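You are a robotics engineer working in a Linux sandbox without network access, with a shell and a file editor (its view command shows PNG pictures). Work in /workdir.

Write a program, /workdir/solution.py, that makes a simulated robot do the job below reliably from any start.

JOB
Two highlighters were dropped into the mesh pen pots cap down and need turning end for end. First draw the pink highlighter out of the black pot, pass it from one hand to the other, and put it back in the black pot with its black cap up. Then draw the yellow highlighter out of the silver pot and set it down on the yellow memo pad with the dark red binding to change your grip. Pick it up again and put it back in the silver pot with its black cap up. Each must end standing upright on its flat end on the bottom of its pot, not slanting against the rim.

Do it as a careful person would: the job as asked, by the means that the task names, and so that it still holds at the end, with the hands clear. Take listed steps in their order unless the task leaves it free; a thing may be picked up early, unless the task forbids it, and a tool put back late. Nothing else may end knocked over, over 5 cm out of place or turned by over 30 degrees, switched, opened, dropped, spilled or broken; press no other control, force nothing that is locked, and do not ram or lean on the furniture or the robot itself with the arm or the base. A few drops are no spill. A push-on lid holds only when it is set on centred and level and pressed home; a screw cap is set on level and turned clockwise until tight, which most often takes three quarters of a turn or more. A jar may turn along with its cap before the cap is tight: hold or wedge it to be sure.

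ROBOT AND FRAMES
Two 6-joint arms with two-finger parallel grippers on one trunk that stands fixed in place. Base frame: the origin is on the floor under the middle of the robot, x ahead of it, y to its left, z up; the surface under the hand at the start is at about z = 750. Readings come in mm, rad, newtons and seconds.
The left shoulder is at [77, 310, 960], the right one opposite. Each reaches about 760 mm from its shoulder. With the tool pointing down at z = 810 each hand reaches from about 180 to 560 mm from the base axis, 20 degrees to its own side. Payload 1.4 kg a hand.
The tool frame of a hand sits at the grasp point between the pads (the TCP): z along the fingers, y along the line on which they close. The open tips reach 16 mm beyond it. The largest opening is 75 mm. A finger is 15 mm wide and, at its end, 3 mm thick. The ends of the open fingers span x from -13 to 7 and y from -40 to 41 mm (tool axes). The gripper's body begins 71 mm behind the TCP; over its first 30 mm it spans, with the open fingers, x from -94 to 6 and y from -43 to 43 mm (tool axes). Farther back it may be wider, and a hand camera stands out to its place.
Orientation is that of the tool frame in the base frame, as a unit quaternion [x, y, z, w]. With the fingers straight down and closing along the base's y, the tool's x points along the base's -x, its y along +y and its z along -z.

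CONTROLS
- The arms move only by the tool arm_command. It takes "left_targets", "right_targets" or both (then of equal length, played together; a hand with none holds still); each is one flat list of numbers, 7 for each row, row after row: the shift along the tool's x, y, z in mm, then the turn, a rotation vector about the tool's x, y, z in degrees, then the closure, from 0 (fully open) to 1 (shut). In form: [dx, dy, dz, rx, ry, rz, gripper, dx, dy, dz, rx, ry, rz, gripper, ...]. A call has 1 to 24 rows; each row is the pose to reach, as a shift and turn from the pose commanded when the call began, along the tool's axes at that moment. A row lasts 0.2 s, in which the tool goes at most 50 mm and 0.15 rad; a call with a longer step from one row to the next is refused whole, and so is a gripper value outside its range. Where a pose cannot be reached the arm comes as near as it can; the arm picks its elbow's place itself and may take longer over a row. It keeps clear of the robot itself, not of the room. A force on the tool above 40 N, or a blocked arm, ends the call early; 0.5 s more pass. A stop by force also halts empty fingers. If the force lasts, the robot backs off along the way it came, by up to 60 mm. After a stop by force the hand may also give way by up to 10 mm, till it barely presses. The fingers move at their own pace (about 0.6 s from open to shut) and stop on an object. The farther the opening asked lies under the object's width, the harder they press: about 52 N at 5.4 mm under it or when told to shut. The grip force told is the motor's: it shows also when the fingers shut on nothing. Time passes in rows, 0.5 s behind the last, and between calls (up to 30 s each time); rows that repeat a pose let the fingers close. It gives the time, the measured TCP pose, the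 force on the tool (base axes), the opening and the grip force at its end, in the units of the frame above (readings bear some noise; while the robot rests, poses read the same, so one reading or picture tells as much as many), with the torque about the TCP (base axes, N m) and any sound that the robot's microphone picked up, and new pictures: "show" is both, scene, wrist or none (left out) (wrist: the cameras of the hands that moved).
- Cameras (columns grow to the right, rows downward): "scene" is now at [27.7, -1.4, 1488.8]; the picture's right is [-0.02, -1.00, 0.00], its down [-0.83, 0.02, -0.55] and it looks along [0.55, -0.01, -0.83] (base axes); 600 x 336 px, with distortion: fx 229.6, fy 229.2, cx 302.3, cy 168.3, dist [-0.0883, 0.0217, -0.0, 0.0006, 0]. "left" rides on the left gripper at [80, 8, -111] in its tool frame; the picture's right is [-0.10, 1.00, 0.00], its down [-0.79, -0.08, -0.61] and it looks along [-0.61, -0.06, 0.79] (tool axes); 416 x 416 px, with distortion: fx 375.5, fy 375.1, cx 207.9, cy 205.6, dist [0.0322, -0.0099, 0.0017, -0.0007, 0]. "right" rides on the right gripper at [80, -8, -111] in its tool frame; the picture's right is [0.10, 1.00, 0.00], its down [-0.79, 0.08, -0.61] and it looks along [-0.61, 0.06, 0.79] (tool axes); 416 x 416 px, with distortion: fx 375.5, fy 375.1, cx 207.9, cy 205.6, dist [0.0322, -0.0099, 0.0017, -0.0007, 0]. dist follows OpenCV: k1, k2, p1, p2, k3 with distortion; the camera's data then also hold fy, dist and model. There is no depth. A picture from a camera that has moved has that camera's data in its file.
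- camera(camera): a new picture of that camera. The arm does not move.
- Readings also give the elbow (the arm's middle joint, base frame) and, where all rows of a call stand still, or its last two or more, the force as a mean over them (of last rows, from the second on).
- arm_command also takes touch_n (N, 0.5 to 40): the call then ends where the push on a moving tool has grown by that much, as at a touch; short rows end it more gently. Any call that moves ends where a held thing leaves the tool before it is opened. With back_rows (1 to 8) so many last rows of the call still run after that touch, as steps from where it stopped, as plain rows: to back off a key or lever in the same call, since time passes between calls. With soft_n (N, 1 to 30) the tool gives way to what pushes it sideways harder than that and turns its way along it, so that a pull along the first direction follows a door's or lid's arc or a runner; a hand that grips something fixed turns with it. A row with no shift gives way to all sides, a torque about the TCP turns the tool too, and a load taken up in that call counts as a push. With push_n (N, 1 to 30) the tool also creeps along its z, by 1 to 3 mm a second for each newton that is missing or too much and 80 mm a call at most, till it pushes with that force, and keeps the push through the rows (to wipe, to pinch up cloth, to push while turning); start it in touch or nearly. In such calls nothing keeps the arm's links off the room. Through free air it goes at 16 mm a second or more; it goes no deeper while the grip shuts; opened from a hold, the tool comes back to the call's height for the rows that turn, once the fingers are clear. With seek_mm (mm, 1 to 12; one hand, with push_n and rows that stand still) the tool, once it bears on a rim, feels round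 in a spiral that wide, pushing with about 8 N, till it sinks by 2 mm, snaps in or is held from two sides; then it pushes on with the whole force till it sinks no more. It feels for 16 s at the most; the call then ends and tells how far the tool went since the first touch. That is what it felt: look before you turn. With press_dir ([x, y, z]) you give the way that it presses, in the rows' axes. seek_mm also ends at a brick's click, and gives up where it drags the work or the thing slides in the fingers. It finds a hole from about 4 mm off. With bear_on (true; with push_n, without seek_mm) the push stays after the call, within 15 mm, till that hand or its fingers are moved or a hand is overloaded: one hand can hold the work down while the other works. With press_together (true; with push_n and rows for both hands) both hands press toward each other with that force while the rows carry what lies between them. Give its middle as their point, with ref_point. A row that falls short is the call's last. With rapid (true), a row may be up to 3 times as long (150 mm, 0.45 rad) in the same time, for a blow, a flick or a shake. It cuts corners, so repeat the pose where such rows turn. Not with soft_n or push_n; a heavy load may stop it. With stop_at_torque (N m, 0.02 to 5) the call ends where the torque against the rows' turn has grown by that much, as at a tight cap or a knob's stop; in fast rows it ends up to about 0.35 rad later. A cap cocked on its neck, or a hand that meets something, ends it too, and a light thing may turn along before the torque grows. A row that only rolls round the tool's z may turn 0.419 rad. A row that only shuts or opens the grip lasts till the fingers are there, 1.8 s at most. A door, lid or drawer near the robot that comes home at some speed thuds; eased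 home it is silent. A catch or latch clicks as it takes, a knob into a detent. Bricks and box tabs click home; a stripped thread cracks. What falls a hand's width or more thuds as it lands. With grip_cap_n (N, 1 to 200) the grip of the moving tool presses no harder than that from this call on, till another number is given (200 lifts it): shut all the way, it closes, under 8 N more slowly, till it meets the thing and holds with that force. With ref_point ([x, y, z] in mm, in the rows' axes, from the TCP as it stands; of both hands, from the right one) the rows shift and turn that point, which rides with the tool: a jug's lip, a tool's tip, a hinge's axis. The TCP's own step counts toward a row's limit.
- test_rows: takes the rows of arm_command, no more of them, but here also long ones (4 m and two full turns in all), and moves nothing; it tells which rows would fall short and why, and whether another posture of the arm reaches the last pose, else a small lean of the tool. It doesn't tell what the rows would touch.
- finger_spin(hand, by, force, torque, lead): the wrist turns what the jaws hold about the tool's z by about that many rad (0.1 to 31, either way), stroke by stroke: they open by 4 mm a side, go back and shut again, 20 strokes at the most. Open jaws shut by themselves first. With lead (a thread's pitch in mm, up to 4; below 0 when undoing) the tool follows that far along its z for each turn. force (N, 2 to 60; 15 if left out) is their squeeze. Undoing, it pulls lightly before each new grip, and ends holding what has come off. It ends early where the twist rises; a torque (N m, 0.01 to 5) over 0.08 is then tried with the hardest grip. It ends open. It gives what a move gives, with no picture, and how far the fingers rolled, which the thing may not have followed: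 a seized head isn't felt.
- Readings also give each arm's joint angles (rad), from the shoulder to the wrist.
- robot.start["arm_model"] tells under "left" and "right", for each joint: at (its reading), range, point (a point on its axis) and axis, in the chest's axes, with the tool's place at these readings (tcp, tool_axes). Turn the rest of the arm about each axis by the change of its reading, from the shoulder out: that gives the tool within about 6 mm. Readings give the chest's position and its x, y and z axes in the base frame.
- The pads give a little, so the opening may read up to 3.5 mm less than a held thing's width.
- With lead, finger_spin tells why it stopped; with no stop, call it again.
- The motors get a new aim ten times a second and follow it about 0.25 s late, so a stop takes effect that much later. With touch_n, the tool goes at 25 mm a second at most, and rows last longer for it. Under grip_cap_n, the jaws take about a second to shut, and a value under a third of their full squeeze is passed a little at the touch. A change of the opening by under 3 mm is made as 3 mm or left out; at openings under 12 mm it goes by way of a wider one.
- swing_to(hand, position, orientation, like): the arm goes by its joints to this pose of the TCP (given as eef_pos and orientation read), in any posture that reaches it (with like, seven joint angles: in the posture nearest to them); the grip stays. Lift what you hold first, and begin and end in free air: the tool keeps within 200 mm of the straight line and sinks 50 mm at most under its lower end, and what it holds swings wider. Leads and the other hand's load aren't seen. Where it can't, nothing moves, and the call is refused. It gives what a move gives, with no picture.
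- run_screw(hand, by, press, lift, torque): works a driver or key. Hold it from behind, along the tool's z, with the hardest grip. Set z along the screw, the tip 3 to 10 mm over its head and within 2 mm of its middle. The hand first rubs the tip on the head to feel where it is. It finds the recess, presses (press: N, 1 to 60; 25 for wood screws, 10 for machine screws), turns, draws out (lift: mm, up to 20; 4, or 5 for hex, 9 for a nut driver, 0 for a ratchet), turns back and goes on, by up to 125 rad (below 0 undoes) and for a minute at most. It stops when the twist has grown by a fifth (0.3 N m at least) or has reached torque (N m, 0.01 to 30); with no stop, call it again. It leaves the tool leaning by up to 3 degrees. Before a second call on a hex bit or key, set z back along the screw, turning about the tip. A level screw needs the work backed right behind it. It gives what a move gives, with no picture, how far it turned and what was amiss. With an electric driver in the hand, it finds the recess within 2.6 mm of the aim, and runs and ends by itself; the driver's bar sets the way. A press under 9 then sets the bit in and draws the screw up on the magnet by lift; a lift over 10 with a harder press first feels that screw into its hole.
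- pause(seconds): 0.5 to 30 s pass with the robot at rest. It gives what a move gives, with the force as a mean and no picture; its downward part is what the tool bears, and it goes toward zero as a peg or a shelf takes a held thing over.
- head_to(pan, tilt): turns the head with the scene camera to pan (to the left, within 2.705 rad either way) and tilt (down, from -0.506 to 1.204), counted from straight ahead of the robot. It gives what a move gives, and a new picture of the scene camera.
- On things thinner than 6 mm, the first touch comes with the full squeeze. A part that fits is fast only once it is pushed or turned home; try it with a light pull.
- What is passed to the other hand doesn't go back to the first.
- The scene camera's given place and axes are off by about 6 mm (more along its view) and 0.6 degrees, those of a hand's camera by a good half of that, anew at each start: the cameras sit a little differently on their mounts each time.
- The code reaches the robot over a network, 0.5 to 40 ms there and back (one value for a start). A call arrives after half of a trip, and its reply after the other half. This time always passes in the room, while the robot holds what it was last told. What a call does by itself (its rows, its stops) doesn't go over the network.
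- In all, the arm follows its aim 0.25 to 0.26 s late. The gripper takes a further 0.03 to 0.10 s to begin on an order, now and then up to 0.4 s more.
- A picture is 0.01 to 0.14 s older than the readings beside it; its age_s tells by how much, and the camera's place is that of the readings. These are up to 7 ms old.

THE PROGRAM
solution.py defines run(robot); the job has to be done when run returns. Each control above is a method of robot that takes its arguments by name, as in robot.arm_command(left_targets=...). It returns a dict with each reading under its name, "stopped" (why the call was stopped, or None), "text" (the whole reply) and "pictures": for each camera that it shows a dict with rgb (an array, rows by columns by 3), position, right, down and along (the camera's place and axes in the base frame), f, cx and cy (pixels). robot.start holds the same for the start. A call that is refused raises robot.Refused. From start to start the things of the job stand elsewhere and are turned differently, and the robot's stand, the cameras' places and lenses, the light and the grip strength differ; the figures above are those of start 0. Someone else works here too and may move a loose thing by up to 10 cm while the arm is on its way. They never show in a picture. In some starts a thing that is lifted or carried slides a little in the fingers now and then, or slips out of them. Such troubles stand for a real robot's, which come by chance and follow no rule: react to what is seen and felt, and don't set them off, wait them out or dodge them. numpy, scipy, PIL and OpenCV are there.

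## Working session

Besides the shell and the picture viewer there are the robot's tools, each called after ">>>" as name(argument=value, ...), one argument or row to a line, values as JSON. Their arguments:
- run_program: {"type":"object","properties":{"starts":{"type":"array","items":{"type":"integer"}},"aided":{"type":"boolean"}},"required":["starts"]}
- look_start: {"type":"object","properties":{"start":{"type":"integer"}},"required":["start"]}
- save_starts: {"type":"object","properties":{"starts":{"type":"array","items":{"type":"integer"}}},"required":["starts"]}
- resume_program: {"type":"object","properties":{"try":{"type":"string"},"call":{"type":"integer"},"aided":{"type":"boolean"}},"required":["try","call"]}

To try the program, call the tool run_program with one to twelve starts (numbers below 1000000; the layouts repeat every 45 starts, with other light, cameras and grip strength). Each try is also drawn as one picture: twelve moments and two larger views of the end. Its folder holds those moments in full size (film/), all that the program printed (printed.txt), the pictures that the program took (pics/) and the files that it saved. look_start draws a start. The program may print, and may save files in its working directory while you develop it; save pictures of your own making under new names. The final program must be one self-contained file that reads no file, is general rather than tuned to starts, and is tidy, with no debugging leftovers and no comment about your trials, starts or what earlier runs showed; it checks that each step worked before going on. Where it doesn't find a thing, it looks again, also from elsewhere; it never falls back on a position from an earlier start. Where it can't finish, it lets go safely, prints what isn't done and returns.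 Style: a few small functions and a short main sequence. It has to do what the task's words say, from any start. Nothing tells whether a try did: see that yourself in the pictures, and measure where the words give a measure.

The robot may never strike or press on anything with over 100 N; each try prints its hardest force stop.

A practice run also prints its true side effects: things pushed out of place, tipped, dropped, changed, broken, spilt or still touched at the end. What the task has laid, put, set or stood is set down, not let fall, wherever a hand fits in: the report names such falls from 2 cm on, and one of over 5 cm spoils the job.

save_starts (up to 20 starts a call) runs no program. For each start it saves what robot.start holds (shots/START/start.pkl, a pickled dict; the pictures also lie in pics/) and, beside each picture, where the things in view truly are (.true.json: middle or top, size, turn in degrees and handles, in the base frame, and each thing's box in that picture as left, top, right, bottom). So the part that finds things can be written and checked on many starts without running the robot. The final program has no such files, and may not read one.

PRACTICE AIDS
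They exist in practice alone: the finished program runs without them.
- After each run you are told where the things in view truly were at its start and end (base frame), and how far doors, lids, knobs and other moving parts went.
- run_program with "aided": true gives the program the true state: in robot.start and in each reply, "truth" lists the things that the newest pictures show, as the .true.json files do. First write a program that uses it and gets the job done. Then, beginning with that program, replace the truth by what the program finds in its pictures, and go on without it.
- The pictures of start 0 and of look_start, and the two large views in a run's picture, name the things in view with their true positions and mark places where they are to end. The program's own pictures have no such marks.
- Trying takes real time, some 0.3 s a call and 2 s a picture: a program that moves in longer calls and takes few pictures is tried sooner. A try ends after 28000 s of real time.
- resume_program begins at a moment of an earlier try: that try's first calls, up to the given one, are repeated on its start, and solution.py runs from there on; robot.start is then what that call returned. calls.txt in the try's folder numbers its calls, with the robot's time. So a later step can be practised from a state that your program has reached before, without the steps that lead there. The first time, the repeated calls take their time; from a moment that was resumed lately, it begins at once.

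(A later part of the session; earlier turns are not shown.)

>>> run_program(
  starts=[26,28,29,31,32,33,35,36,37,40],
)

```text
start 26: the program ran to its end; ended at 295 s after 217 calls; force stops 0; side effects: none; picture: runs/024_start26/film.png
truly, at the start (base frame, mm): highlighter middle [502.0, 150.0, 816.0], turned 12.0 degrees; highlighter middle [453.0, -77.0, 815.0], turned 88.0 degrees; memo pad middle [273.0, -124.0, 754.0], turned 81.0 degrees; pen pot middle [461.0, -79.0, 799.0], turned -102.0 degrees; highlighter cap middle [477.0, -82.0, 773.0], turned 88.0 degrees; pen pot middle [504.0, 141.0, 799.0], turned 12.0 degrees; highlighter cap middle [508.0, 126.0, 773.0], turned 12.0 degrees; artificial flower bunch middle [257.0, 461.0, 852.0], turned 4.0 degrees; ballpoint cap middle [491.0, 409.0, 865.0], turned 90.0 degrees; marker cap middle [392.0, 465.0, 862.0], turned 83.0 degrees; marker cap middle [406.0, 465.0, 862.0], turned 90.0 degrees; black-capped marker middle [393.0, 446.0, 814.0], turned 83.0 degrees; ballpoint cap middle [511.0, 409.0, 865.0], turned 22.0 degrees; blue-capped marker middle [406.0, 446.0, 814.0], turned 90.0 degrees; ballpoint cap middle [491.0, 445.0, 862.0], turned 89.0 degrees; flower pot middle [273.0, 478.0, 781.0], turned 4.0 degrees
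truly, at the end (base frame, mm): highlighter middle [504.0, 143.0, 815.0], turned 83.0 degrees; pen pot top [504.0, 142.0, 754.0], turned 13.0 degrees; highlighter middle [460.0, -76.0, 815.0], turned -165.0 degrees; memo pad middle [273.0, -124.0, 754.0], turned 81.0 degrees; marker cap middle [392.0, 465.0, 862.0], turned 83.0 degrees; artificial flower bunch middle [257.0, 461.0, 852.0], turned 4.0 degrees; marker cap middle [406.0, 465.0, 862.0], turned 90.0 degrees; marker cap middle [403.0, 507.0, 861.0], turned 180.0 degrees; ballpoint cap middle [491.0, 409.0, 865.0], turned 90.0 degrees; ballpoint cap middle [491.0, 445.0, 862.0], turned 89.0 degrees; blue-capped marker middle [406.0, 446.0, 814.0], turned 90.0 degrees; ballpoint cap middle [514.0, 445.0, 862.0], turned 8.0 degrees; red-capped marker middle [404.0, 488.0, 814.0], turned 180.0 degrees; flower pot middle [273.0, 478.0, 781.0], turned 4.0 degrees; pen stand middle [450.0, 459.0, 791.0], turned 0.0 degrees; highlighter cap middle [504.0, 143.0, 864.0], turned 83.0 degrees
[215] Both highlighters stand cap up in their pots.

start 28: the program ran to its end; ended at 308 s after 217 calls; force stops 0; side effects: none; picture: runs/024_start28/film.png
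truly, at the start (base frame, mm): highlighter middle [556.0, 245.0, 816.0], turned -154.0 degrees; pen pot top [552.0, 253.0, 754.0], turned -154.0 degrees; highlighter middle [518.0, -19.0, 815.0], turned -83.0 degrees; memo pad middle [319.0, 63.0, 754.0], turned -163.0 degrees; pen pot spare top [510.0, -18.0, 754.0], turned 87.0 degrees; pen pot middle [552.0, 253.0, 799.0], turned -154.0 degrees; pen pot middle [510.0, -18.0, 799.0], turned 87.0 degrees; highlighter cap middle [493.0, -17.0, 773.0], turned -83.0 degrees; highlighter cap middle [545.0, 267.0, 773.0], turned -154.0 degrees; artificial flower bunch middle [307.0, 561.0, 852.0], turned 4.0 degrees; ballpoint cap middle [541.0, 509.0, 865.0], turned 90.0 degrees; marker cap middle [442.0, 565.0, 862.0], turned 83.0 degrees; marker cap middle [456.0, 565.0, 862.0], turned 90.0 degrees; black-capped marker middle [443.0, 546.0, 814.0], turned 83.0 degrees; ballpoint cap middle [561.0, 509.0, 865.0], turned 22.0 degrees; blue-capped marker middle [456.0, 546.0, 814.0], turned 90.0 degrees
truly, at the end (base frame, mm): highlighter middle [540.0, 245.0, 815.0], turned -145.0 degrees; pen pot top [552.0, 253.0, 754.0], turned -154.0 degrees; highlighter middle [509.0, -16.0, 815.0], turned 49.0 degrees; memo pad middle [319.0, 63.0, 754.0], turned -163.0 degrees; pen pot spare top [510.0, -18.0, 754.0], turned 87.0 degrees; artificial flower bunch middle [307.0, 561.0, 852.0], turned 4.0 degrees; marker cap middle [442.0, 565.0, 862.0], turned 83.0 degrees; marker cap middle [456.0, 565.0, 862.0], turned 90.0 degrees; ballpoint cap middle [541.0, 509.0, 865.0], turned 90.0 degrees; black-capped marker middle [443.0, 546.0, 814.0], turned 83.0 degrees; blue-capped marker middle [456.0, 546.0, 814.0],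 turned 90.0 degrees; highlighter cap middle [540.0, 245.0, 864.0], turned -145.0 degrees; ballpoint cap middle [561.0, 509.0, 865.0], turned 22.0 degrees; flower pot middle [323.0, 578.0, 781.0], turned 4.0 degrees; red-capped marker middle [454.0, 588.0, 814.0], turned 180.0 degrees; pen stand middle [500.0, 559.0, 791.0], turned 0.0 degrees
[215] Both highlighters stand cap up in their pots.

start 29: the program ran to its end; ended at 298 s after 213 calls; force stops 0; side effects: none; picture: runs/024_start29/film.png
truly, at the start (base frame, mm): highlighter middle [429.0, 260.0, 816.0], turned 103.0 degrees; highlighter middle [400.0, -88.0, 815.0], turned -169.0 degrees; memo pad middle [375.0, 112.0, 754.0], turned 50.0 degrees; artificial flower bunch middle [257.0, 561.0, 852.0], turned 4.0 degrees; marker cap middle [392.0, 565.0, 862.0], turned 83.0 degrees; marker cap middle [406.0, 565.0, 862.0], turned 90.0 degrees; flower pot middle [273.0, 578.0, 781.0], turned 4.0 degrees; marker cap middle [403.0, 607.0, 861.0], turned 180.0 degrees; pen pot middle [400.0, -80.0, 799.0], turned 0.0 degrees; black-capped marker middle [393.0, 546.0, 814.0], turned 83.0 degrees; highlighter cap middle [400.0, -63.0, 773.0], turned -169.0 degrees; blue-capped marker middle [406.0, 546.0, 814.0], turned 90.0 degrees; red-capped marker middle [404.0, 588.0, 814.0], turned 180.0 degrees; ballpoint cap middle [491.0, 509.0, 865.0], turned 90.0 degrees; ballpoint cap middle [491.0, 545.0, 862.0], turned 89.0 degrees; ballpoint cap middle [511.0, 509.0, 865.0], turned 22.0 degrees
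truly, at the end (base frame, mm): highlighter middle [440.0, 259.0, 815.0], turned 113.0 degrees; pen pot top [437.0, 262.0, 754.0], turned 103.0 degrees; highlighter middle [398.0, -80.0, 815.0], turned -5.0 degrees; memo pad middle [375.0, 112.0, 754.0], turned 50.0 degrees; pen pot spare top [400.0, -80.0, 754.0], turned 0.0 degrees; highlighter cap middle [440.0, 259.0, 864.0], turned 113.0 degrees; marker cap middle [392.0, 565.0, 862.0], turned 83.0 degrees; artificial flower bunch middle [257.0, 561.0, 852.0], turned 4.0 degrees; marker cap middle [406.0, 565.0, 862.0], turned 90.0 degrees; ballpoint cap middle [491.0, 545.0, 862.0], turned 89.0 degrees; pen pot middle [437.0, 262.0, 799.0], turned 103.0 degrees; black-capped marker middle [393.0, 546.0, 814.0], turned 83.0 degrees; blue-capped marker middle [406.0, 546.0, 814.0], turned 90.0 degrees; marker cap middle [403.0, 607.0, 861.0], turned 180.0 degrees; ballpoint cap middle [514.0, 545.0, 862.0], turned 8.0 degrees; red-capped marker middle [404.0, 588.0, 814.0], turned 180.0 degrees
[211] Both highlighters stand cap up in their pots.

start 31: the program ran to its end; ended at 288 s after 210 calls; force stops 0; side effects: none; picture: runs/024_start31/film.png
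truly, at the start (base frame, mm): highlighter middle [502.0, 219.0, 816.0], turned -121.0 degrees; pen pot top [494.0, 223.0, 754.0], turned -121.0 degrees; highlighter middle [450.0, -138.0, 815.0], turned -169.0 degrees; memo pad middle [351.0, 107.0, 754.0], turned 3.0 degrees; pen pot spare top [450.0, -130.0, 754.0], turned 0.0 degrees; artificial flower bunch middle [307.0, 511.0, 852.0], turned 4.0 degrees; flower pot middle [323.0, 528.0, 781.0], turned 4.0 degrees; marker cap middle [442.0, 515.0, 862.0], turned 83.0 degrees; pen pot middle [450.0, -130.0, 799.0], turned 0.0 degrees; marker cap middle [456.0, 515.0, 862.0], turned 90.0 degrees; marker cap middle [453.0, 557.0, 861.0], turned 180.0 degrees; highlighter cap middle [450.0, -113.0, 773.0], turned -169.0 degrees; black-capped marker middle [443.0, 496.0, 814.0], turned 83.0 degrees; blue-capped marker middle [456.0, 496.0, 814.0], turned 90.0 degrees; red-capped marker middle [454.0, 538.0, 814.0], turned 180.0 degrees; ballpoint cap middle [541.0, 459.0, 865.0], turned 90.0 degrees
truly, at the end (base frame, mm): highlighter middle [494.0, 223.0, 815.0], turned -148.0 degrees; pen pot top [494.0, 223.0, 754.0], turned -121.0 degrees; highlighter middle [450.0, -129.0, 815.0], turned 8.0 degrees; memo pad middle [351.0, 107.0, 754.0], turned 3.0 degrees; pen pot spare top [450.0, -130.0, 754.0], turned 0.0 degrees; artificial flower bunch middle [307.0, 511.0, 852.0], turned 4.0 degrees; marker cap middle [453.0, 557.0, 861.0], turned 180.0 degrees; ballpoint cap middle [541.0, 459.0, 865.0], turned 90.0 degrees; flower pot middle [323.0, 528.0, 781.0], turned 4.0 degrees; highlighter cap middle [494.0, 223.0, 864.0], turned -148.0 degrees; ballpoint cap middle [541.0, 495.0, 862.0], turned 89.0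 degrees; ballpoint cap middle [561.0, 459.0, 865.0], turned 22.0 degrees; red-capped marker middle [454.0, 538.0, 814.0], turned 180.0 degrees; ballpoint cap middle [564.0, 495.0, 862.0], turned 8.0 degrees; highlighter cap middle [450.0, -129.0, 864.0], turned 8.0 degrees; pen stand middle [500.0, 509.0, 791.0], turned 0.0 degrees
[208] Both highlighters stand cap up in their pots.

start 32: the program ran to its end; ended at 295 s after 216 calls; force stops 0; side effects: none; picture: runs/024_start32/film.png
truly, at the start (base frame, mm): highlighter middle [594.0, 238.0, 816.0], turned -176.0 degrees; pen pot top [593.0, 247.0, 754.0], turned -176.0 degrees; highlighter middle [571.0, -71.0, 815.0], turned -134.0 degrees; memo pad middle [365.0, 51.0, 754.0], turned 79.0 degrees; pen pot spare top [566.0, -64.0, 754.0], turned 35.0 degrees; artificial flower bunch middle [357.0, 561.0, 852.0], turned 4.0 degrees; flower pot middle [373.0, 578.0, 781.0], turned 4.0 degrees; marker cap middle [492.0, 565.0, 862.0], turned 83.0 degrees; marker cap middle [506.0, 565.0, 862.0], turned 90.0 degrees; marker cap middle [503.0, 607.0, 861.0], turned 180.0 degrees; black-capped marker middle [493.0, 546.0, 814.0], turned 83.0 degrees; blue-capped marker middle [506.0, 546.0, 814.0], turned 90.0 degrees; red-capped marker middle [504.0, 588.0, 814.0], turned 180.0 degrees; pen pot middle [566.0, -64.0, 799.0], turned 35.0 degrees; highlighter cap middle [556.0, -50.0, 773.0], turned -134.0 degrees; ballpoint cap middle [591.0, 509.0, 865.0], turned 90.0 degrees
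truly, at the end (base frame, mm): highlighter middle [583.0, 232.0, 815.0], turned 73.0 degrees; pen pot top [593.0, 246.0, 754.0], turned -176.0 degrees; highlighter middle [567.0, -62.0, 815.0], turned 27.0 degrees; memo pad middle [365.0, 51.0, 754.0], turned 79.0 degrees; pen pot spare top [566.0, -64.0, 754.0], turned 35.0 degrees; artificial flower bunch middle [357.0, 561.0, 852.0], turned 4.0 degrees; marker cap middle [506.0, 565.0, 862.0], turned 90.0 degrees; flower pot middle [373.0, 578.0, 781.0], turned 4.0 degrees; ballpoint cap middle [591.0, 509.0, 865.0], turned 90.0 degrees; highlighter cap middle [583.0, 232.0, 864.0], turned 73.0 degrees; pen stand middle [550.0, 559.0, 791.0], turned 0.0 degrees; pen pot middle [593.0, 246.0, 799.0], turned -176.0 degrees; highlighter cap middle [567.0, -62.0, 864.0], turned 27.0 degrees; tumbler middle [625.0, -600.0, 795.0], turned 0.0 degrees
[214] Both highlighters stand cap up in their pots.

start 33: the program ran to its end; ended at 305 s after 221 calls; force stops 0; side effects: none; picture: runs/024_start33/film.png
truly, at the start (base frame, mm): highlighter middle [474.0, 200.0, 816.0], turned 105.0 degrees; pen pot top [483.0, 203.0, 754.0], turned 106.0 degrees; highlighter middle [450.0, -138.0, 815.0], turned -169.0 degrees; memo pad middle [332.0, 137.0, 754.0], turned -137.0 degrees; pen pot spare top [450.0, -130.0, 754.0], turned 0.0 degrees; artificial flower bunch middle [307.0, 511.0, 852.0], turned 4.0 degrees; flower pot middle [323.0, 528.0, 781.0], turned 4.0 degrees; marker cap middle [442.0, 515.0, 862.0], turned 83.0 degrees; marker cap middle [456.0, 515.0, 862.0], turned 90.0 degrees; marker cap middle [453.0, 557.0, 861.0], turned 180.0 degrees; black-capped marker middle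 [443.0, 496.0, 814.0], turned 83.0 degrees; blue-capped marker middle [456.0, 496.0, 814.0], turned 90.0 degrees; red-capped marker middle [454.0, 538.0, 814.0], turned 180.0 degrees; pen pot middle [450.0, -130.0, 799.0], turned 0.0 degrees; highlighter cap middle [450.0, -113.0, 773.0], turned -169.0 degrees; ballpoint cap middle [541.0, 459.0, 865.0], turned 90.0 degrees
truly, at the end (base frame, mm): highlighter middle [486.0, 199.0, 815.0], turned 151.0 degrees; pen pot top [483.0, 203.0, 754.0], turned 105.0 degrees; highlighter middle [448.0, -128.0, 815.0], turned 5.0 degrees; memo pad middle [332.0, 137.0, 754.0], turned -137.0 degrees; artificial flower bunch middle [307.0, 511.0, 852.0], turned 4.0 degrees; marker cap middle [453.0, 557.0, 861.0], turned 180.0 degrees; flower pot middle [323.0, 528.0, 781.0], turned 4.0 degrees; ballpoint cap middle [541.0, 459.0, 865.0], turned 90.0 degrees; highlighter cap middle [486.0, 199.0, 864.0], turned 151.0 degrees; ballpoint cap middle [541.0, 495.0, 862.0], turned 89.0 degrees; ballpoint cap middle [561.0, 459.0, 865.0], turned 22.0 degrees; ballpoint cap middle [564.0, 495.0, 862.0], turned 8.0 degrees; highlighter cap middle [448.0, -128.0, 864.0], turned 5.0 degrees; ballpoint pen middle [541.0, 477.0, 816.0], turned 90.0 degrees; pen stand middle [500.0, 509.0, 791.0], turned 0.0 degrees; pen pot middle [483.0, 203.0, 799.0], turned 105.0 degrees
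[219] Both highlighters stand cap up in their pots.

start 35: the program ran to its end; ended at 290 s after 203 calls; force stops 0; side effects: none; picture: runs/024_start35/film.png
truly, at the start (base frame, mm): highlighter middle [449.0, 62.0, 816.0], turned -88.0 degrees; highlighter middle [400.0, -188.0, 815.0], turned -169.0 degrees; memo pad middle [293.0, -27.0, 754.0], turned 152.0 degrees; artificial flower bunch middle [257.0, 461.0, 852.0], turned 4.0 degrees; marker cap middle [392.0, 465.0, 862.0], turned 83.0 degrees; marker cap middle [406.0, 465.0, 862.0], turned 90.0 degrees; marker cap middle [403.0, 507.0, 861.0], turned 180.0 degrees; black-capped marker middle [393.0, 446.0, 814.0], turned 83.0 degrees; flower pot middle [273.0, 478.0, 781.0], turned 4.0 degrees; blue-capped marker middle [406.0, 446.0, 814.0], turned 90.0 degrees; pen pot middle [400.0, -180.0, 799.0], turned 0.0 degrees; red-capped marker middle [404.0, 488.0, 814.0], turned 180.0 degrees; ballpoint cap middle [491.0, 409.0, 865.0], turned 90.0 degrees; ballpoint cap middle [491.0, 445.0, 862.0], turned 89.0 degrees; highlighter cap middle [400.0, -163.0, 773.0], turned -169.0 degrees; ballpoint cap middle [511.0, 409.0, 865.0], turned 22.0 degrees
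truly, at the end (base frame, mm): highlighter middle [442.0, 59.0, 815.0], turned 71.0 degrees; pen pot top [440.0, 61.0, 754.0], turned -88.0 degrees; highlighter middle [398.0, -181.0, 815.0], turned 3.0 degrees; memo pad middle [293.0, -27.0, 754.0], turned 152.0 degrees; pen pot spare top [400.0, -180.0, 754.0], turned 0.0 degrees; artificial flower bunch middle [257.0, 461.0, 852.0], turned 4.0 degrees; marker cap middle [392.0, 465.0, 862.0], turned 83.0 degrees; marker cap middle [406.0, 465.0, 862.0], turned 90.0 degrees; marker cap middle [403.0, 507.0, 861.0], turned 180.0 degrees; black-capped marker middle [393.0, 446.0, 814.0], turned 83.0 degrees; ballpoint cap middle [491.0, 409.0, 865.0], turned 90.0 degrees; blue-capped marker middle [406.0, 446.0, 814.0], turned 90.0 degrees; ballpoint cap middle [491.0, 445.0, 862.0], turned 89.0 degrees; highlighter cap middle [398.0, -181.0, 864.0], turned 3.0 degrees; ballpoint cap middle [511.0, 409.0, 865.0], turned 22.0 degrees; red-capped marker middle [404.0, 488.0, 814.0], turned 180.0 degrees
[201] Both highlighters stand cap up in their pots.

start 36: the program ran to its end; ended at 304 s after 220 calls; force stops 0; side effects: none; picture: runs/024_start36/film.png
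truly, at the start (base frame, mm): highlighter middle [530.0, 134.0, 816.0], turned 127.0 degrees; pen pot top [537.0, 140.0, 754.0], turned 127.0 degrees; highlighter middle [433.0, -96.0, 815.0], turned 153.0 degrees; memo pad middle [347.0, 130.0, 754.0], turned 66.0 degrees; pen pot spare top [438.0, -89.0, 754.0], turned -38.0 degrees; artificial flower bunch middle [307.0, 511.0, 852.0], turned 4.0 degrees; marker cap middle [442.0, 515.0, 862.0], turned 83.0 degrees; pen pot middle [438.0, -89.0, 799.0], turned -38.0 degrees; flower pot middle [323.0, 528.0, 781.0], turned 4.0 degrees; marker cap middle [456.0, 515.0, 862.0], turned 90.0 degrees; marker cap middle [453.0, 557.0, 861.0], turned 180.0 degrees; highlighter cap middle [448.0, -76.0, 773.0], turned 153.0 degrees; black-capped marker middle [443.0, 496.0, 814.0], turned 83.0 degrees; blue-capped marker middle [456.0, 496.0, 814.0], turned 90.0 degrees; red-capped marker middle [454.0, 538.0, 814.0], turned 180.0 degrees; ballpoint cap middle [541.0, 459.0, 865.0], turned 90.0 degrees
truly, at the end (base frame, mm): highlighter middle [536.0, 140.0, 815.0], turned -139.0 degrees; pen pot top [535.0, 139.0, 754.0], turned 128.0 degrees; highlighter middle [433.0, -91.0, 815.0], turned -26.0 degrees; memo pad middle [347.0, 130.0, 754.0], turned 67.0 degrees; artificial flower bunch middle [307.0, 511.0, 852.0], turned 4.0 degrees; marker cap middle [442.0, 515.0, 862.0], turned 83.0 degrees; marker cap middle [453.0, 557.0, 861.0], turned 180.0 degrees; black-capped marker middle [443.0, 496.0, 814.0], turned 83.0 degrees; ballpoint cap middle [541.0, 459.0, 865.0], turned 90.0 degrees; flower pot middle [323.0, 528.0, 781.0], turned 4.0 degrees; ballpoint cap middle [561.0, 459.0, 865.0], turned 22.0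 degrees; red-capped marker middle [454.0, 538.0, 814.0], turned 180.0 degrees; ballpoint cap middle [564.0, 495.0, 862.0], turned 8.0 degrees; pen stand middle [500.0, 509.0, 791.0], turned 0.0 degrees; ballpoint cap middle [551.0, 558.0, 864.0], turned -89.0 degrees; highlighter cap middle [433.0, -91.0, 864.0], turned -26.0 degrees
[218] Both highlighters stand cap up in their pots.

start 37: the program ran to its end; ended at 265 s after 196 calls; force stops 0; side effects: none; picture: runs/024_start37/film.png
truly, at the start (base frame, mm): highlighter middle [453.0, 99.0, 816.0], turned -10.0 degrees; pen pot top [452.0, 90.0, 754.0], turned -10.0 degrees; highlighter middle [423.0, -27.0, 815.0], turned -95.0 degrees; memo pad middle [266.0, -114.0, 754.0], turned -8.0 degrees; pen pot spare top [415.0, -25.0, 754.0], turned 74.0 degrees; artificial flower bunch middle [257.0, 511.0, 852.0], turned 4.0 degrees; marker cap middle [392.0, 515.0, 862.0], turned 83.0 degrees; marker cap middle [406.0, 515.0, 862.0], turned 90.0 degrees; marker cap middle [403.0, 557.0, 861.0], turned 180.0 degrees; flower pot middle [273.0, 528.0, 781.0], turned 4.0 degrees; black-capped marker middle [393.0, 496.0, 814.0], turned 83.0 degrees; blue-capped marker middle [406.0, 496.0, 814.0], turned 90.0 degrees; red-capped marker middle [404.0, 538.0, 814.0], turned 180.0 degrees; ballpoint cap middle [491.0, 459.0, 865.0], turned 90.0 degrees; pen pot middle [415.0, -25.0, 799.0], turned 74.0 degrees; ballpoint cap middle [491.0, 495.0, 862.0], turned 89.0 degrees
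truly, at the end (base frame, mm): highlighter middle [451.0, 90.0, 815.0], turned -117.0 degrees; pen pot top [452.0, 90.0, 754.0], turned -9.0 degrees; highlighter middle [413.0, -24.0, 815.0], turned 168.0 degrees; memo pad middle [266.0, -114.0, 754.0], turned -8.0 degrees; pen pot spare top [415.0, -25.0, 754.0], turned 74.0 degrees; marker cap middle [392.0, 515.0, 862.0], turned 83.0 degrees; artificial flower bunch middle [257.0, 511.0, 852.0], turned 4.0 degrees; marker cap middle [406.0, 515.0, 862.0], turned 90.0 degrees; ballpoint cap middle [491.0, 459.0, 865.0], turned 90.0 degrees; marker cap middle [403.0, 557.0, 861.0], turned 180.0 degrees; blue-capped marker middle [406.0, 496.0, 814.0], turned 90.0 degrees; flower pot middle [273.0, 528.0, 781.0], turned 4.0 degrees; pen stand middle [450.0, 509.0, 791.0], turned 0.0 degrees; highlighter cap middle [451.0, 90.0, 864.0], turned -117.0 degrees; blue-capped fineliner pen middle [607.0, 428.0, 755.0], turned 114.0 degrees; pen pot middle [452.0, 90.0, 799.0], turned -9.0 degrees
[194] Both highlighters stand cap up in their pots.

start 40: the program ran to its end; ended at 295 s after 207 calls; force stops 0; side effects: none; picture: runs/024_start40/film.png
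truly, at the start (base frame, mm): highlighter middle [522.0, 182.0, 816.0], turned 106.0 degrees; pen pot top [531.0, 185.0, 754.0], turned 106.0 degrees; highlighter middle [515.0, -76.0, 815.0], turned -116.0 degrees; memo pad middle [362.0, 20.0, 754.0], turned 161.0 degrees; artificial flower bunch middle [307.0, 511.0, 852.0], turned 4.0 degrees; flower pot middle [323.0, 528.0, 781.0], turned 4.0 degrees; marker cap middle [442.0, 515.0, 862.0], turned 83.0 degrees; marker cap middle [456.0, 515.0, 862.0], turned 90.0 degrees; marker cap middle [453.0, 557.0, 861.0], turned 180.0 degrees; black-capped marker middle [443.0, 496.0, 814.0], turned 83.0 degrees; blue-capped marker middle [456.0, 496.0, 814.0], turned 90.0 degrees; red-capped marker middle [454.0, 538.0, 814.0], turned 180.0 degrees; ballpoint cap middle [541.0, 459.0, 865.0], turned 90.0 degrees; ballpoint cap middle [541.0, 495.0, 862.0], turned 89.0 degrees; pen pot middle [508.0, -71.0, 799.0], turned 53.0 degrees; highlighter cap middle [494.0, -61.0, 773.0], turned -116.0 degrees
truly, at the end (base frame, mm): highlighter middle [527.0, 185.0, 815.0], turned 82.0 degrees; pen pot top [531.0, 185.0, 754.0], turned 106.0 degrees; highlighter middle [509.0, -69.0, 815.0], turned 18.0 degrees; memo pad middle [362.0, 20.0, 754.0], turned 161.0 degrees; pen pot spare top [508.0, -71.0, 754.0], turned 53.0 degrees; artificial flower bunch middle [307.0, 511.0, 852.0], turned 4.0 degrees; marker cap middle [442.0, 515.0, 862.0], turned 83.0 degrees; marker cap middle [453.0, 557.0, 861.0], turned 180.0 degrees; ballpoint cap middle [541.0, 459.0, 865.0], turned 90.0 degrees; blue-capped marker middle [456.0, 496.0, 814.0], turned 90.0 degrees; flower pot middle [323.0, 528.0, 781.0], turned 4.0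 degrees; ballpoint cap middle [541.0, 495.0, 862.0], turned 89.0 degrees; ballpoint cap middle [561.0, 459.0, 865.0], turned 22.0 degrees; red-capped marker middle [454.0, 538.0, 814.0], turned 180.0 degrees; ballpoint cap middle [564.0, 495.0, 862.0], turned 8.0 degrees; highlighter cap middle [527.0, 185.0, 864.0], turned 82.0 degrees
[205] Both highlighters stand cap up in their pots.
```

```bash
cd /workdir; ls; ls dev; wc dev/core.py; cat dev/core.py | sed -n 1,420p
```

```text
dev
pics
runs
shots
solution.py
start0
__pycache__
build.sh
cal.pkl
cam.py
cases.py
col.py
core.py
e1.py
e2.py
ed.py
f1.py
g.py
kin.py
kin0.py
l0.png
mm.py
mock.py
mont.py
mv.py
pm.py
pm2.py
pm3.py
pmall.sh
potdata.pkl
r0.png
scenes0.png
scenes12.png
scenes24.png
scenes36.png
solution_wrap.py
src
summ.py
summ.txt
summ2.py
t1.py
t10.py
t11.py
t12.py
t13.py
t14.py
t15.py
t16.py
t17.py
t18.py
t19.py
t2.py
t3.py
t4.py
t5.py
t6.py
t7.py
t8.py
t9.py
v1.py
v2.py
v3.py
v4.py
v5.py
v6.py
vis.py
wrap.py
wrap_ev.py
z.png
 1324  8358 62299 dev/core.py
"""Turn two highlighters end for end in their pen pots.

The hand cameras first calibrate both arms on the pad and the pots. Each highlighter is then
taken through its steps one at a time, and every step starts from what is seen and felt.
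Lengths are in mm and angles in rad; poses are 4x4 matrices, or arrays of them, in the base frame.
"""
from contextlib import suppress
from itertools import islice

import cv2
import numpy as np
from scipy.spatial.distance import cdist
from scipy.spatial.transform import Rotation

X, Y, Z = np.eye(3)
DEG = np.pi / 180
TABLE = 750.0
PAD_HALF, PAD_TOP, BINDING = np.array([52.5, 74.0]), 8.0, 22.2  # the binding lies along +y
POT_FLOOR, POT_RIM, POT_WALL, POT_RADIUS = 4.0, 98.0, 38.0, 41.0
PEN_LENGTH, PEN_BARREL, PEN_RADIUS = 128.5, 92.5, 7.5  # z runs from the flat end to the cap
POT_OF = {"pink": "black pot", "yellow": "silver pot"}


class Setback(Exception):
    """A step did not work."""


# ---------------------------------------------------------------- geometry

def norm(v):
    return np.linalg.norm(v, axis=-1)


def unit(v):
    return v / np.maximum(norm(v), 1e-9)[..., None]


def along(amount, axis):
    return np.asarray(amount, float)[..., None] * axis


def circle(n):
    angle = np.arange(n) * 2 * np.pi / n
    return along(np.cos(angle), X) + along(np.sin(angle), Y)


def grid(*axes):
    return np.stack(np.meshgrid(*axes, indexing="ij"), -1).reshape(-1, len(axes)).astype(float)


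def rigid(shift=(0, 0, 0), turn=(0, 0, 0)):
    """Poses from shifts and rotation vectors."""
    shift, turn = np.broadcast_arrays(shift, turn)
    pose = np.zeros(shift.shape[:-1] + (4, 4))
    rotation = Rotation.from_rotvec(np.array(turn, float).reshape(-1, 3)).as_matrix()
    pose[..., :3, :3] = rotation.reshape(shift.shape[:-1] + (3, 3))
    pose[..., :3, 3], pose[..., 3, 3] = shift, 1
    return pose


def spins(n):
    return rigid(turn=along(np.arange(n) * 2 * np.pi / n, Z))


def frame(origin, z, near_x=(0.8, 0.6, 0.01)):
    """Poses from an origin and a z axis, with x as near as it can be to near_x."""
    origin, z, near_x = np.broadcast_arrays(origin, unit(z), near_x)
    y = unit(np.cross(z, near_x))
    pose = rigid(origin)
    pose[..., :3, :3] = np.stack([np.cross(y, z), y, z], -1)
    return pose


def inverse(pose):
    return np.linalg.inv(pose)


def apply(pose, points):
    return points @ pose[..., :3, :3].swapaxes(-1, -2) + pose[..., None, :3, 3]


def between(a, b):
    """Shift and rotation vector that lead from a to b, in the axes of a."""
    step = inverse(a) @ b
    return np.concatenate([step[..., :3, 3], Rotation.from_matrix(step[..., :3, :3]).as_rotvec()], -1)


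def pen_point(pen, distance=PEN_LENGTH / 2):
    return pen[..., :3, 3] + distance * pen[..., :3, 2]


def minimise(misfit, x, sigma, outlier, steps=3):
    """Gauss-Newton with a Cauchy loss, and a Gaussian prior around zero."""
    for _ in range(steps):
        r = misfit(x)
        jacobian = np.stack([misfit(x + dx) - r for dx in np.diag(sigma * 1e-3)], 1) * 1e3
        weighted = jacobian.T / (1 + (r / outlier) ** 2)
        x = x - sigma * np.linalg.solve(weighted @ jacobian + np.eye(len(x)), weighted @ r + x / sigma)
    return x



# ---------------------------------------------------------------- vision

WOOD = np.float32([100, 78, 42])
# For each surface: a feature of (r, g, b) that rises across its edge, from outside to inside.
EDGE = {
    "pink": lambda r, g, b: np.clip(np.minimum(r - g, 0.3 * r + 0.7 * b - g), 0, 60),
    "yellow": lambda r, g, b: np.clip(g - 1.4 * b - 0.2 * r, 0, 60) + np.clip(g - 0.62 * r - 0.38 * b, 0, 25),
    "dark": lambda r, g, b: -np.maximum(r, g).clip(None, 90),
    "pad": lambda r, g, b: g / 2,
    "black pot": lambda r, g, b: -np.clip(np.maximum(r - b, 0.8 * (g - 110)), -25, 90),
    "silver pot": lambda r, g, b: -np.clip(np.maximum(r - b, 0.8 * (g - 170)), -25, 90),
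}
# For each surface: margins by which (r, g, b), as shares of their sum s, pass for its colour.
COLOUR = {
    "pink": lambda r, g, b, s: [(r - g - 0.07) / 0.05, (b - g - 0.04) / 0.03, (s - 70) / 40],
    "yellow": lambda r, g, b, s: [(g - 0.62 * r - 0.38 * b - 0.07) / 0.06, (1.3 * r - g) / 0.03, (s - 100) / 40],
    "dark": lambda r, g, b, s: [(150 - s) / 50],
    "pad": lambda r, g, b, s: [(0.29 - b) / 0.02, (b - 0.16) / 0.02, (g - 0.9 * r) / 0.02, (s - 260) / 50],
    "binding": lambda r, g, b, s: [(r - g - 0.08) / 0.04, (b - 0.8 * g) / 0.03],
    "black pot": lambda r, g, b, s: [(b - 0.26) / 0.05, (230 - s) / 60],
    "silver pot": lambda r, g, b, s: [(b - 0.27) / 0.05, (s - 180) / 50, (640 - s) / 60],
}
STAR = unit(grid(*[[-1, 0, 1]] * 3))


def camera_pose(picture):
    return frame(picture["position"], np.array(picture["along"], float), picture["right"])


def wood_colours(rgb):
    """A sample of the pixels that show the desk: the reddest of the brown and yellow ones."""
    pixels = cv2.blur(rgb, (5, 5))[::6, ::6].reshape(-1, 3) + np.float32(1)
    r, g, b = pixels.T
    warm = pixels[(r > 1.4 * b) & (g > 1.25 * b) & (r > 25)]
    redness = warm[:, 0] / warm[:, 1]
    return warm[redness > 0.9 * np.percentile(np.r_[redness, 1], 80)]


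class Camera:
    """Balances the colours of one camera's pictures on the wood that it has seen so far."""

    def __init__(self):
        self.wood, self.views = WOOD[None], []

    def view(self, picture, pose):
        self.wood = np.r_[self.wood, wood_colours(picture["rgb"])]
        self.views.append(View(picture, pose, picture["rgb"] * (WOOD / np.median(self.wood, 0))))
        return self.views[-1]


class View:
    """A colour-balanced image, with its lens and the pose that it was taken from."""

    def __init__(self, lens, pose, image):
        self.lens, self.pose, self.image = lens, pose, image.astype(np.float32)
        self.hidden = np.zeros(image.shape[:2], np.uint8)

    def project(self, points):
        local = (points - self.pose[:3, 3]) @ self.pose[:3, :3]
        depth = np.maximum(local[..., 2], 1)
        x, y = local[..., 0] / depth, local[..., 1] / depth
        k1, k2, p1, p2, k3 = self.lens["dist"]
        rr = np.minimum(x * x + y * y, 3)
        k = 1 + rr * (k1 + rr * (k2 + rr * k3))
        u = x * k + 2 * p1 * x * y + p2 * (rr + 2 * x * x)
        v = y * k + 2 * p2 * x * y + p1 * (rr + 2 * y * y)
        return np.stack([self.lens["f"] * u + self.lens["cx"], self.lens["fy"] * v + self.lens["cy"]], -1)

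    def hide(self, centres, radii):
        """Mark the hull of these spheres as covered."""
        points = (centres[:, None] + radii[:, None, None] * STAR).reshape(-1, 3)
        points = points[(points - self.pose[:3, 3]) @ self.pose[:3, 2] > 20]
        if len(points):
            cv2.fillConvexPoly(self.hidden, cv2.convexHull(self.project(points).round().astype(np.int32)), 1)

    def read(self, plane, pixels):
        """Values at the pixels; NaN outside the picture and where it is covered."""
        plane = np.where(self.hidden, np.float32(np.nan), plane)
        parts = np.array_split(pixels.astype(np.float32), len(pixels) // 30000 + 1)
        return np.vstack([cv2.remap(plane, part, None, cv2.INTER_LINEAR, borderValue=np.nan) for part in parts])

    def likeness(self, colour, points):
        """How well the colour at the points fits, from -1 to 1; NaN where they are not seen."""
        soft = cv2.GaussianBlur(self.image, (0, 0), self.lens["f"] / 300)
        total = soft.sum(-1) + 1
        margin = np.min(COLOUR[colour](*cv2.split(soft / total[..., None]), total), 0)
        return self.read(cv2.GaussianBlur(margin.clip(-1, 1), (0, 0), 1), self.project(points))

    def edges(self, surface, points, outward, reach):
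        """The strongest edge within reach of each outline point: pixel, normal and weight."""
        pixel = self.project(points)
        tangent = unit(self.project(points + 0.5 * unit(np.cross(outward, points - self.pose[:3, 3]))) - pixel)
        normal = tangent[:, ::-1] * [1, -1]
        normal *= np.sign(np.sum((self.project(points + 0.5 * outward) - pixel) * normal, 1))[:, None]
        steps = np.arange(-reach - 1, reach + 1.1, 0.5)
        plane = cv2.GaussianBlur(EDGE[surface](*cv2.split(self.image)), (0, 0), 0.7)
        line = pixel[:, None] + steps[:, None] * normal[:, None]
        profile = np.mean([self.read(plane, line + k * tangent[:, None]) for k in range(-2, 3)], 0)
        drop, steps = np.nan_to_num(profile[:, :-2] - profile[:, 2:]), steps[1:-1]
        best = np.argmax(drop * np.exp(-0.5 * (steps / reach) ** 2), 1).clip(1, len(steps) - 2)
        a, b, c = (drop[np.arange(len(best)), best + k] for k in (-1, 0, 1))
        offset = steps[best] + np.clip(0.25 * (a - c) / np.minimum(a - 2 * b + c, -1e-6), -0.5, 0.5)
        return pixel + offset[:, None] * normal, normal, np.clip((b - 2) / 8, 0, 1)


# Outlines are lists of (points, outward directions) in a thing's axes, as seen from an eye.

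def silhouette(points, tangent, outward, eye):
    normal = unit(np.cross(tangent, points - eye))
    return points, normal * np.sign(np.sum(normal * outward, -1))[:, None]


def band(eye, radius, height, half_width, half_height, n, sense=1):
    radial = circle(n)
    points, normal = silhouette(radius * radial + height * Z, np.cross(Z, radial), sense * radial, eye)
    across = np.tanh(4 * np.sum(normal * radial, 1))[:, None] * radial
    return points + half_width * across + along(half_height * np.tanh(4 * normal[:, 2]), Z), normal


def flanks(eye, radius, heights):
    angles = np.arctan2(eye[1], eye[0]) + np.arccos(radius / max(norm(eye[:2]), radius)) * np.array([-1, 1])
    sides = along(np.cos(angles), X) + along(np.sin(angles), Y)
    return [(radius * side + along(heights, Z), np.tile(side, (len(heights), 1))) for side in sides]


def pen_end(eye, height, sense, facing):
    """The near (facing 1) or far (facing -1) half of a circle round the pen."""
    radial = apply(frame((0, 0, 0), Z, facing * eye), circle(24)[np.arange(-4, 5)])
    return silhouette(PEN_RADIUS * radial + height * Z, np.cross(Z, radial), sense * Z, eye)


def pot_outline(eye):
    return [band(eye, 39.4, 92.6, 1.65, 3.15, 60), band(eye, 39.4, 92.6, 1.65, 3.15, 40, -1),
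            band(eye, 40.0, 4.2, 1.3, 4.2, 60)] + flanks(eye, 39.7, np.linspace(15, 82, 10))


def pad_outline(eye):
    corners = np.c_[[[1, 1], [-1, 1], [-1, -1], [1, -1]] * PAD_HALF, [PAD_TOP] * 4]
    corners[:2, 1] -= BINDING
    return [silhouette(np.linspace(a, b, 22)[1:-1], b - a, np.cross(b - a, Z), eye)
            for a, b in zip(corners, np.roll(corners, -1, 0))]


def barrel_outline(eye):
    return flanks(eye, PEN_RADIUS, np.linspace(3, PEN_BARREL - 3, 22)) + [
        pen_end(eye, 0, -1, np.sign(eye[2])), pen_end(eye, PEN_BARREL, 1, 1)]


def cap_outline(eye):
    return flanks(eye, PEN_RADIUS, np.linspace(PEN_BARREL + 3, PEN_LENGTH - 5, 7))


def finger_outline(eye):
    lines = (([6.2, 40.5, 13], [6.2, 43, -2], Y), ([-5.8, 37.5, 12], [-22.8, 37.5, -5], -Y),
             ([6.2, 38.3, 14], [6.2, 39.7, 14], Z))
    return [silhouette(np.linspace(a, b, 10) * mirror, np.subtract(b, a) * mirror, outward * mirror, eye)
            for a, b, outward in lines for mirror in ([1, 1, 1], [1, -1, 1])]


OUTLINES = {"pad": {"pad": pad_outline}, "fingers": {"dark": finger_outline},
            **{pot: {pot: pot_outline} for pot in POT_OF.values()},
            **{pen: {pen: barrel_outline, "dark": cap_outline} for pen in POT_OF}}


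def trace(view, name, pose, reach):
    """A thing's outline points, with the pixel, normal and weight of the edge found near each."""
    parts = []
    for surface, outline in OUTLINES[name].items():
        points, outward = map(np.vstack, zip(*outline((inverse(pose) @ view.pose)[:3, 3])))
        parts.append((points, *view.edges(surface, apply(pose, points), outward @ pose[:3, :3].T, reach)))
    return [np.concatenate(column) for column in zip(*parts)]


def fit(views, name, pose, axes, shift, turn, reaches=(8, 5, 3, 2, 2)):
    """Move a pose until its outline lies on the edges; also gives the share of it that then does.

    It shifts and turns in the given axes by about the given amounts. The result holds for the
    first view: the others may be a little out of place, and edges may look a little wide.
    """
    sigma = np.r_[np.ones(3) * shift, np.ones(3) * turn, np.tile([1.5, 1.5, 1.5, 0.15], len(views))]
    sigma[6:9] = 1e-3
    x, local = np.zeros(len(sigma)), inverse(axes) @ pose

    def seen(x, k):
        return rigid(x[6 + 4 * k:9 + 4 * k]) @ axes @ rigid(x[:3], x[3:6]) @ local

    def gaps(x):
        return np.concatenate([np.sum((views[k].project(apply(seen(x, k), points)) - pixel) * normal, 1) + x[9 + 4 * k]
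                               for k, (points, pixel, normal, _) in enumerate(traces)])

    for reach in reaches:
        traces = [trace(view, name, seen(x, k), reach) for k, view in enumerate(views)]
        weight = np.concatenate([entry[-1] for entry in traces])
        x = minimise(lambda x: weight * gaps(x), x, sigma, reach / 4)
    return seen(x, 0), np.mean(weight * (abs(gaps(x)) < 1))


def probes(name):
    """Points in a thing's axes, each set with a colour and how much it counts for or against.

    The x axis of a round thing faces the camera.
    """
    if name in POT_OF:
        barrel = np.linspace(4, 88, 12)
        return [(name, grid([0], [-3.5, 0, 3.5], barrel), 0.5), (name, grid([0], [-12, 12], barrel[::2]), -0.35),
                (name, along([-12, 104], Z), -0.15), ("dark", along([102, 112, 122], Z), 0.1)]
    if name == "pad":
        around = np.r_[grid([-62, 62], [-60, -10, 40], [0]), grid([-40, 0, 40], [-84, 62], [0])]
        return [("pad", grid([-44, 0, 44], [-66, -10, 44], [PAD_TOP]), 0.35), ("pad", around, -0.45),
                ("binding", grid([-42, 0, 42], [63], [PAD_TOP]), 0.2)]
    half = circle(24)[np.arange(-6, 7)]
    around = np.r_[49 * half, -49 * half + 96 * Z, grid([0], [-49, 49], [25, 50, 75])]
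    return [(name, 39.4 * circle(32) + 92.6 * Z, 0.25), (name, np.r_[34 * circle(12), 18 * circle(6)] + 4 * Z, 0.25),
            (name, around, -0.5)]


def scores(views, name, poses):
    """How well the colours in the views fit each pose: 1 at best, 0 for an even surface."""
    total = 0
    for view in views:
        origins = poses[:, :3, 3]
        facing = poses if name == "pad" else frame(origins, poses[:, :3, 2], view.pose[:3, 3] - origins)
        for colour, points, weight in probes(name):
            total = total + weight * np.nan_to_num(view.likeness(colour, apply(facing, points))).mean(1)
    return total / len(views)


def showing(view, colour, points, radius=0):
    """The points that show this colour around them, 400 at most."""
    likeness = np.nan_to_num(view.likeness(colour, points[:, None] + radius * circle(8))).mean(1)
    points = points[likeness > max(0.5 * likeness.max(), 0)]
    return points[::len(points) // 400 + 1]


# ---------------------------------------------------------------- arms

LOW = np.array([-2.583, -1.535, 0.49, -1.535, 0.2, -2.059])
HIGH = np.array([3.019, 2.059, 2.8, 1.535, 2.94, 2.059])
FRICTION = np.array([0.11, 0.38, 0.22, 0.15, 0.25, 0.19]) * DEG  # how far each joint trails its aim
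# Spread of an arm's errors: joint offsets, wrist sag, base shift, base tilt, camera turn.
ERRORS = np.r_[np.array([0.8, 1.1, 1.1, 2.2, 2.2, 2.4, 0.7]) * DEG, 4, 4, 2, [0.7 * DEG] * 2, [0.35 * DEG] * 3]
FLANGE = frame([166.3, 0, -44], X, -Z)
WIDE, AJAR, LOOSE, SHUT = 75.0, 40.0, 18.0, 0.0  # openings of the fingers
STANDOFF = 75.0  # how far from a grip the hand begins and ends its straight way
# Spheres that fill a finger (x, z, radius) and the rest of the hand (x, y, z, radius).
FINGER = np.array([[4.5, 14.3, 1.7], [-1.5, 14.3, 1.7], [4.5, 8, 2.3], [-7.5, 8, 2.3], [4, 1, 3], [-13, 1, 3],
                   [3, -10, 4.5], [-23, -10, 4.5], [1, -22, 7], [-35, -22, 7], [-2, -38, 11], [-28, -38, 11],
                   [-54, -38, 11], [-5, -54, 14], [-35, -54, 14], [-62, -54, 14], [-82, -54, 12]])
PALM = np.r_[grid([-74, -44, -14], [-24, 24], [-80], [30]), grid([-44], [0], [-115, -145, -170], [40])]
STALK = np.array([[15, 0, -140, 18], [42, 0, -140, 18], [68, 0, -138, 18], [88, 0, -120, 32]])
WRIST = np.array([[0, 0, 0, 48], [45, 0, 0, 48], [74, 0, 75, 45]])
FOREARM, UPPER_ARM = grid([60, 120, 180], [0], [55], [50]), grid([0], [0], [130, 200, 264], [55])
LIGHT = np.array([1, 0, 0, 1, 1, 1])  # the joints that bear little weight; the others move in jerks
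MM_AND_DEGREES = np.repeat([1, 1 / DEG], 3)


def links(side, q):
    """Poses of the shoulder, the elbow, the wrist and the tool at these joint angles."""
    a, b, c, d, e, f = np.moveaxis(q, -1, 0)
    shoulder = rigid([60, 300 * side, 960], along(-side * a, Z)) @ rigid(20 * X, along(b, Y))
    elbow = shoulder @ rigid(264 * Z, along(c - np.pi / 2, Y))
    wrist = elbow @ rigid([245, 0, 60], along(d, Y))
    hand = wrist @ rigid(74 * X, along(side * (e - np.pi / 2), Z)) @ rigid(turn=along(-side * f, X))
    return shoulder, elbow, wrist, hand @ FLANGE


def joints_for(side, tool):
    """Joint angles for tool poses; the elbow comes out straight where they are too far."""
    hand = tool @ inverse(FLANGE)
    x, y, z = np.moveaxis(hand[..., :3, 3] - [60, 300 * side, 960], -1, 0)
    yaw = np.arctan2(y, x)
    m = rigid(turn=along(-yaw, Z)) @ hand
    pitch, swing = np.arctan2(-m[..., 2, 0], m[..., 0, 0]), np.arcsin(m[..., 1, 0].clip(-1, 1))
    out, up = np.hypot(x, y) - 20 - 74 * np.cos(pitch), z + 74 * np.sin(pitch)
    upper, fore = 264, np.hypot(245, 60)
    bend = np.arccos(np.clip((out ** 2 + up ** 2 - upper ** 2 - fore ** 2) / (2 * upper * fore), -1, 1))
    b = np.arctan2(out, up) - np.arctan2(fore * np.sin(bend), upper + fore * np.cos(bend))
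    c = bend + np.arctan2(60, 245)
    return np.stack([-side * yaw, b, c, pitch - b - c + np.pi / 2, np.pi / 2 + side * swing,
                     side * np.arctan2(m[..., 1, 2], m[..., 1, 1])], -1)


def fingers(opening):
    """For each finger: spheres (x, y, z, radius) that fill it, in the tool's axes."""
    x, z, radius = FINGER.T
    return [np.c_[x, sign * (opening / 2 + radius), z, radius] for sign in (-1, 1)]


def slack(q):
    return np.minimum(q - LOW, HIGH - q)


class Arm:
    """One arm. Its q are joint readings; its poses are true ones, after the errors found so far."""

    def __init__(self, robot, name, side):
        self.robot, self.name, self.side, self.camera = robot, name, side, Camera()
        self.errors, self.opening = np.zeros(len(ERRORS)), WIDE
        self.held = None  # the pose of a held pen, in the tool's axes
        self.claims = []  # postures that the other arm has to leave room for
        self.shunned = []  # postures in which something went wrong
        self.retreat = None  # the pose in free air that the hand goes straight to from a tight place
        self.read(robot.start)
        self.aim, self.lead, self.trim = self.q, np.zeros(6), np.zeros(6)
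        self.mount = inverse(self.pose()) @ camera_pose(robot.start["pictures"][name])

    def read(self, reply):
        self.q, self.gap = np.delete(reply[self.name + "_joint angles"], 2), reply[self.name + "_finger_gap"]

    def way_home(self, points):
        """The level way from the points to the axis of the shoulder."""
        return ([60, 300 * self.side, 0] - points) * [1, 1, 0]

    def base(self):
        pivot = rigid([60, 300 * self.side, 920])
        return pivot @ rigid(self.errors[7:10], [*self.errors[10:12], 0]) @ inverse(pivot)

    def offsets(self, q):
```

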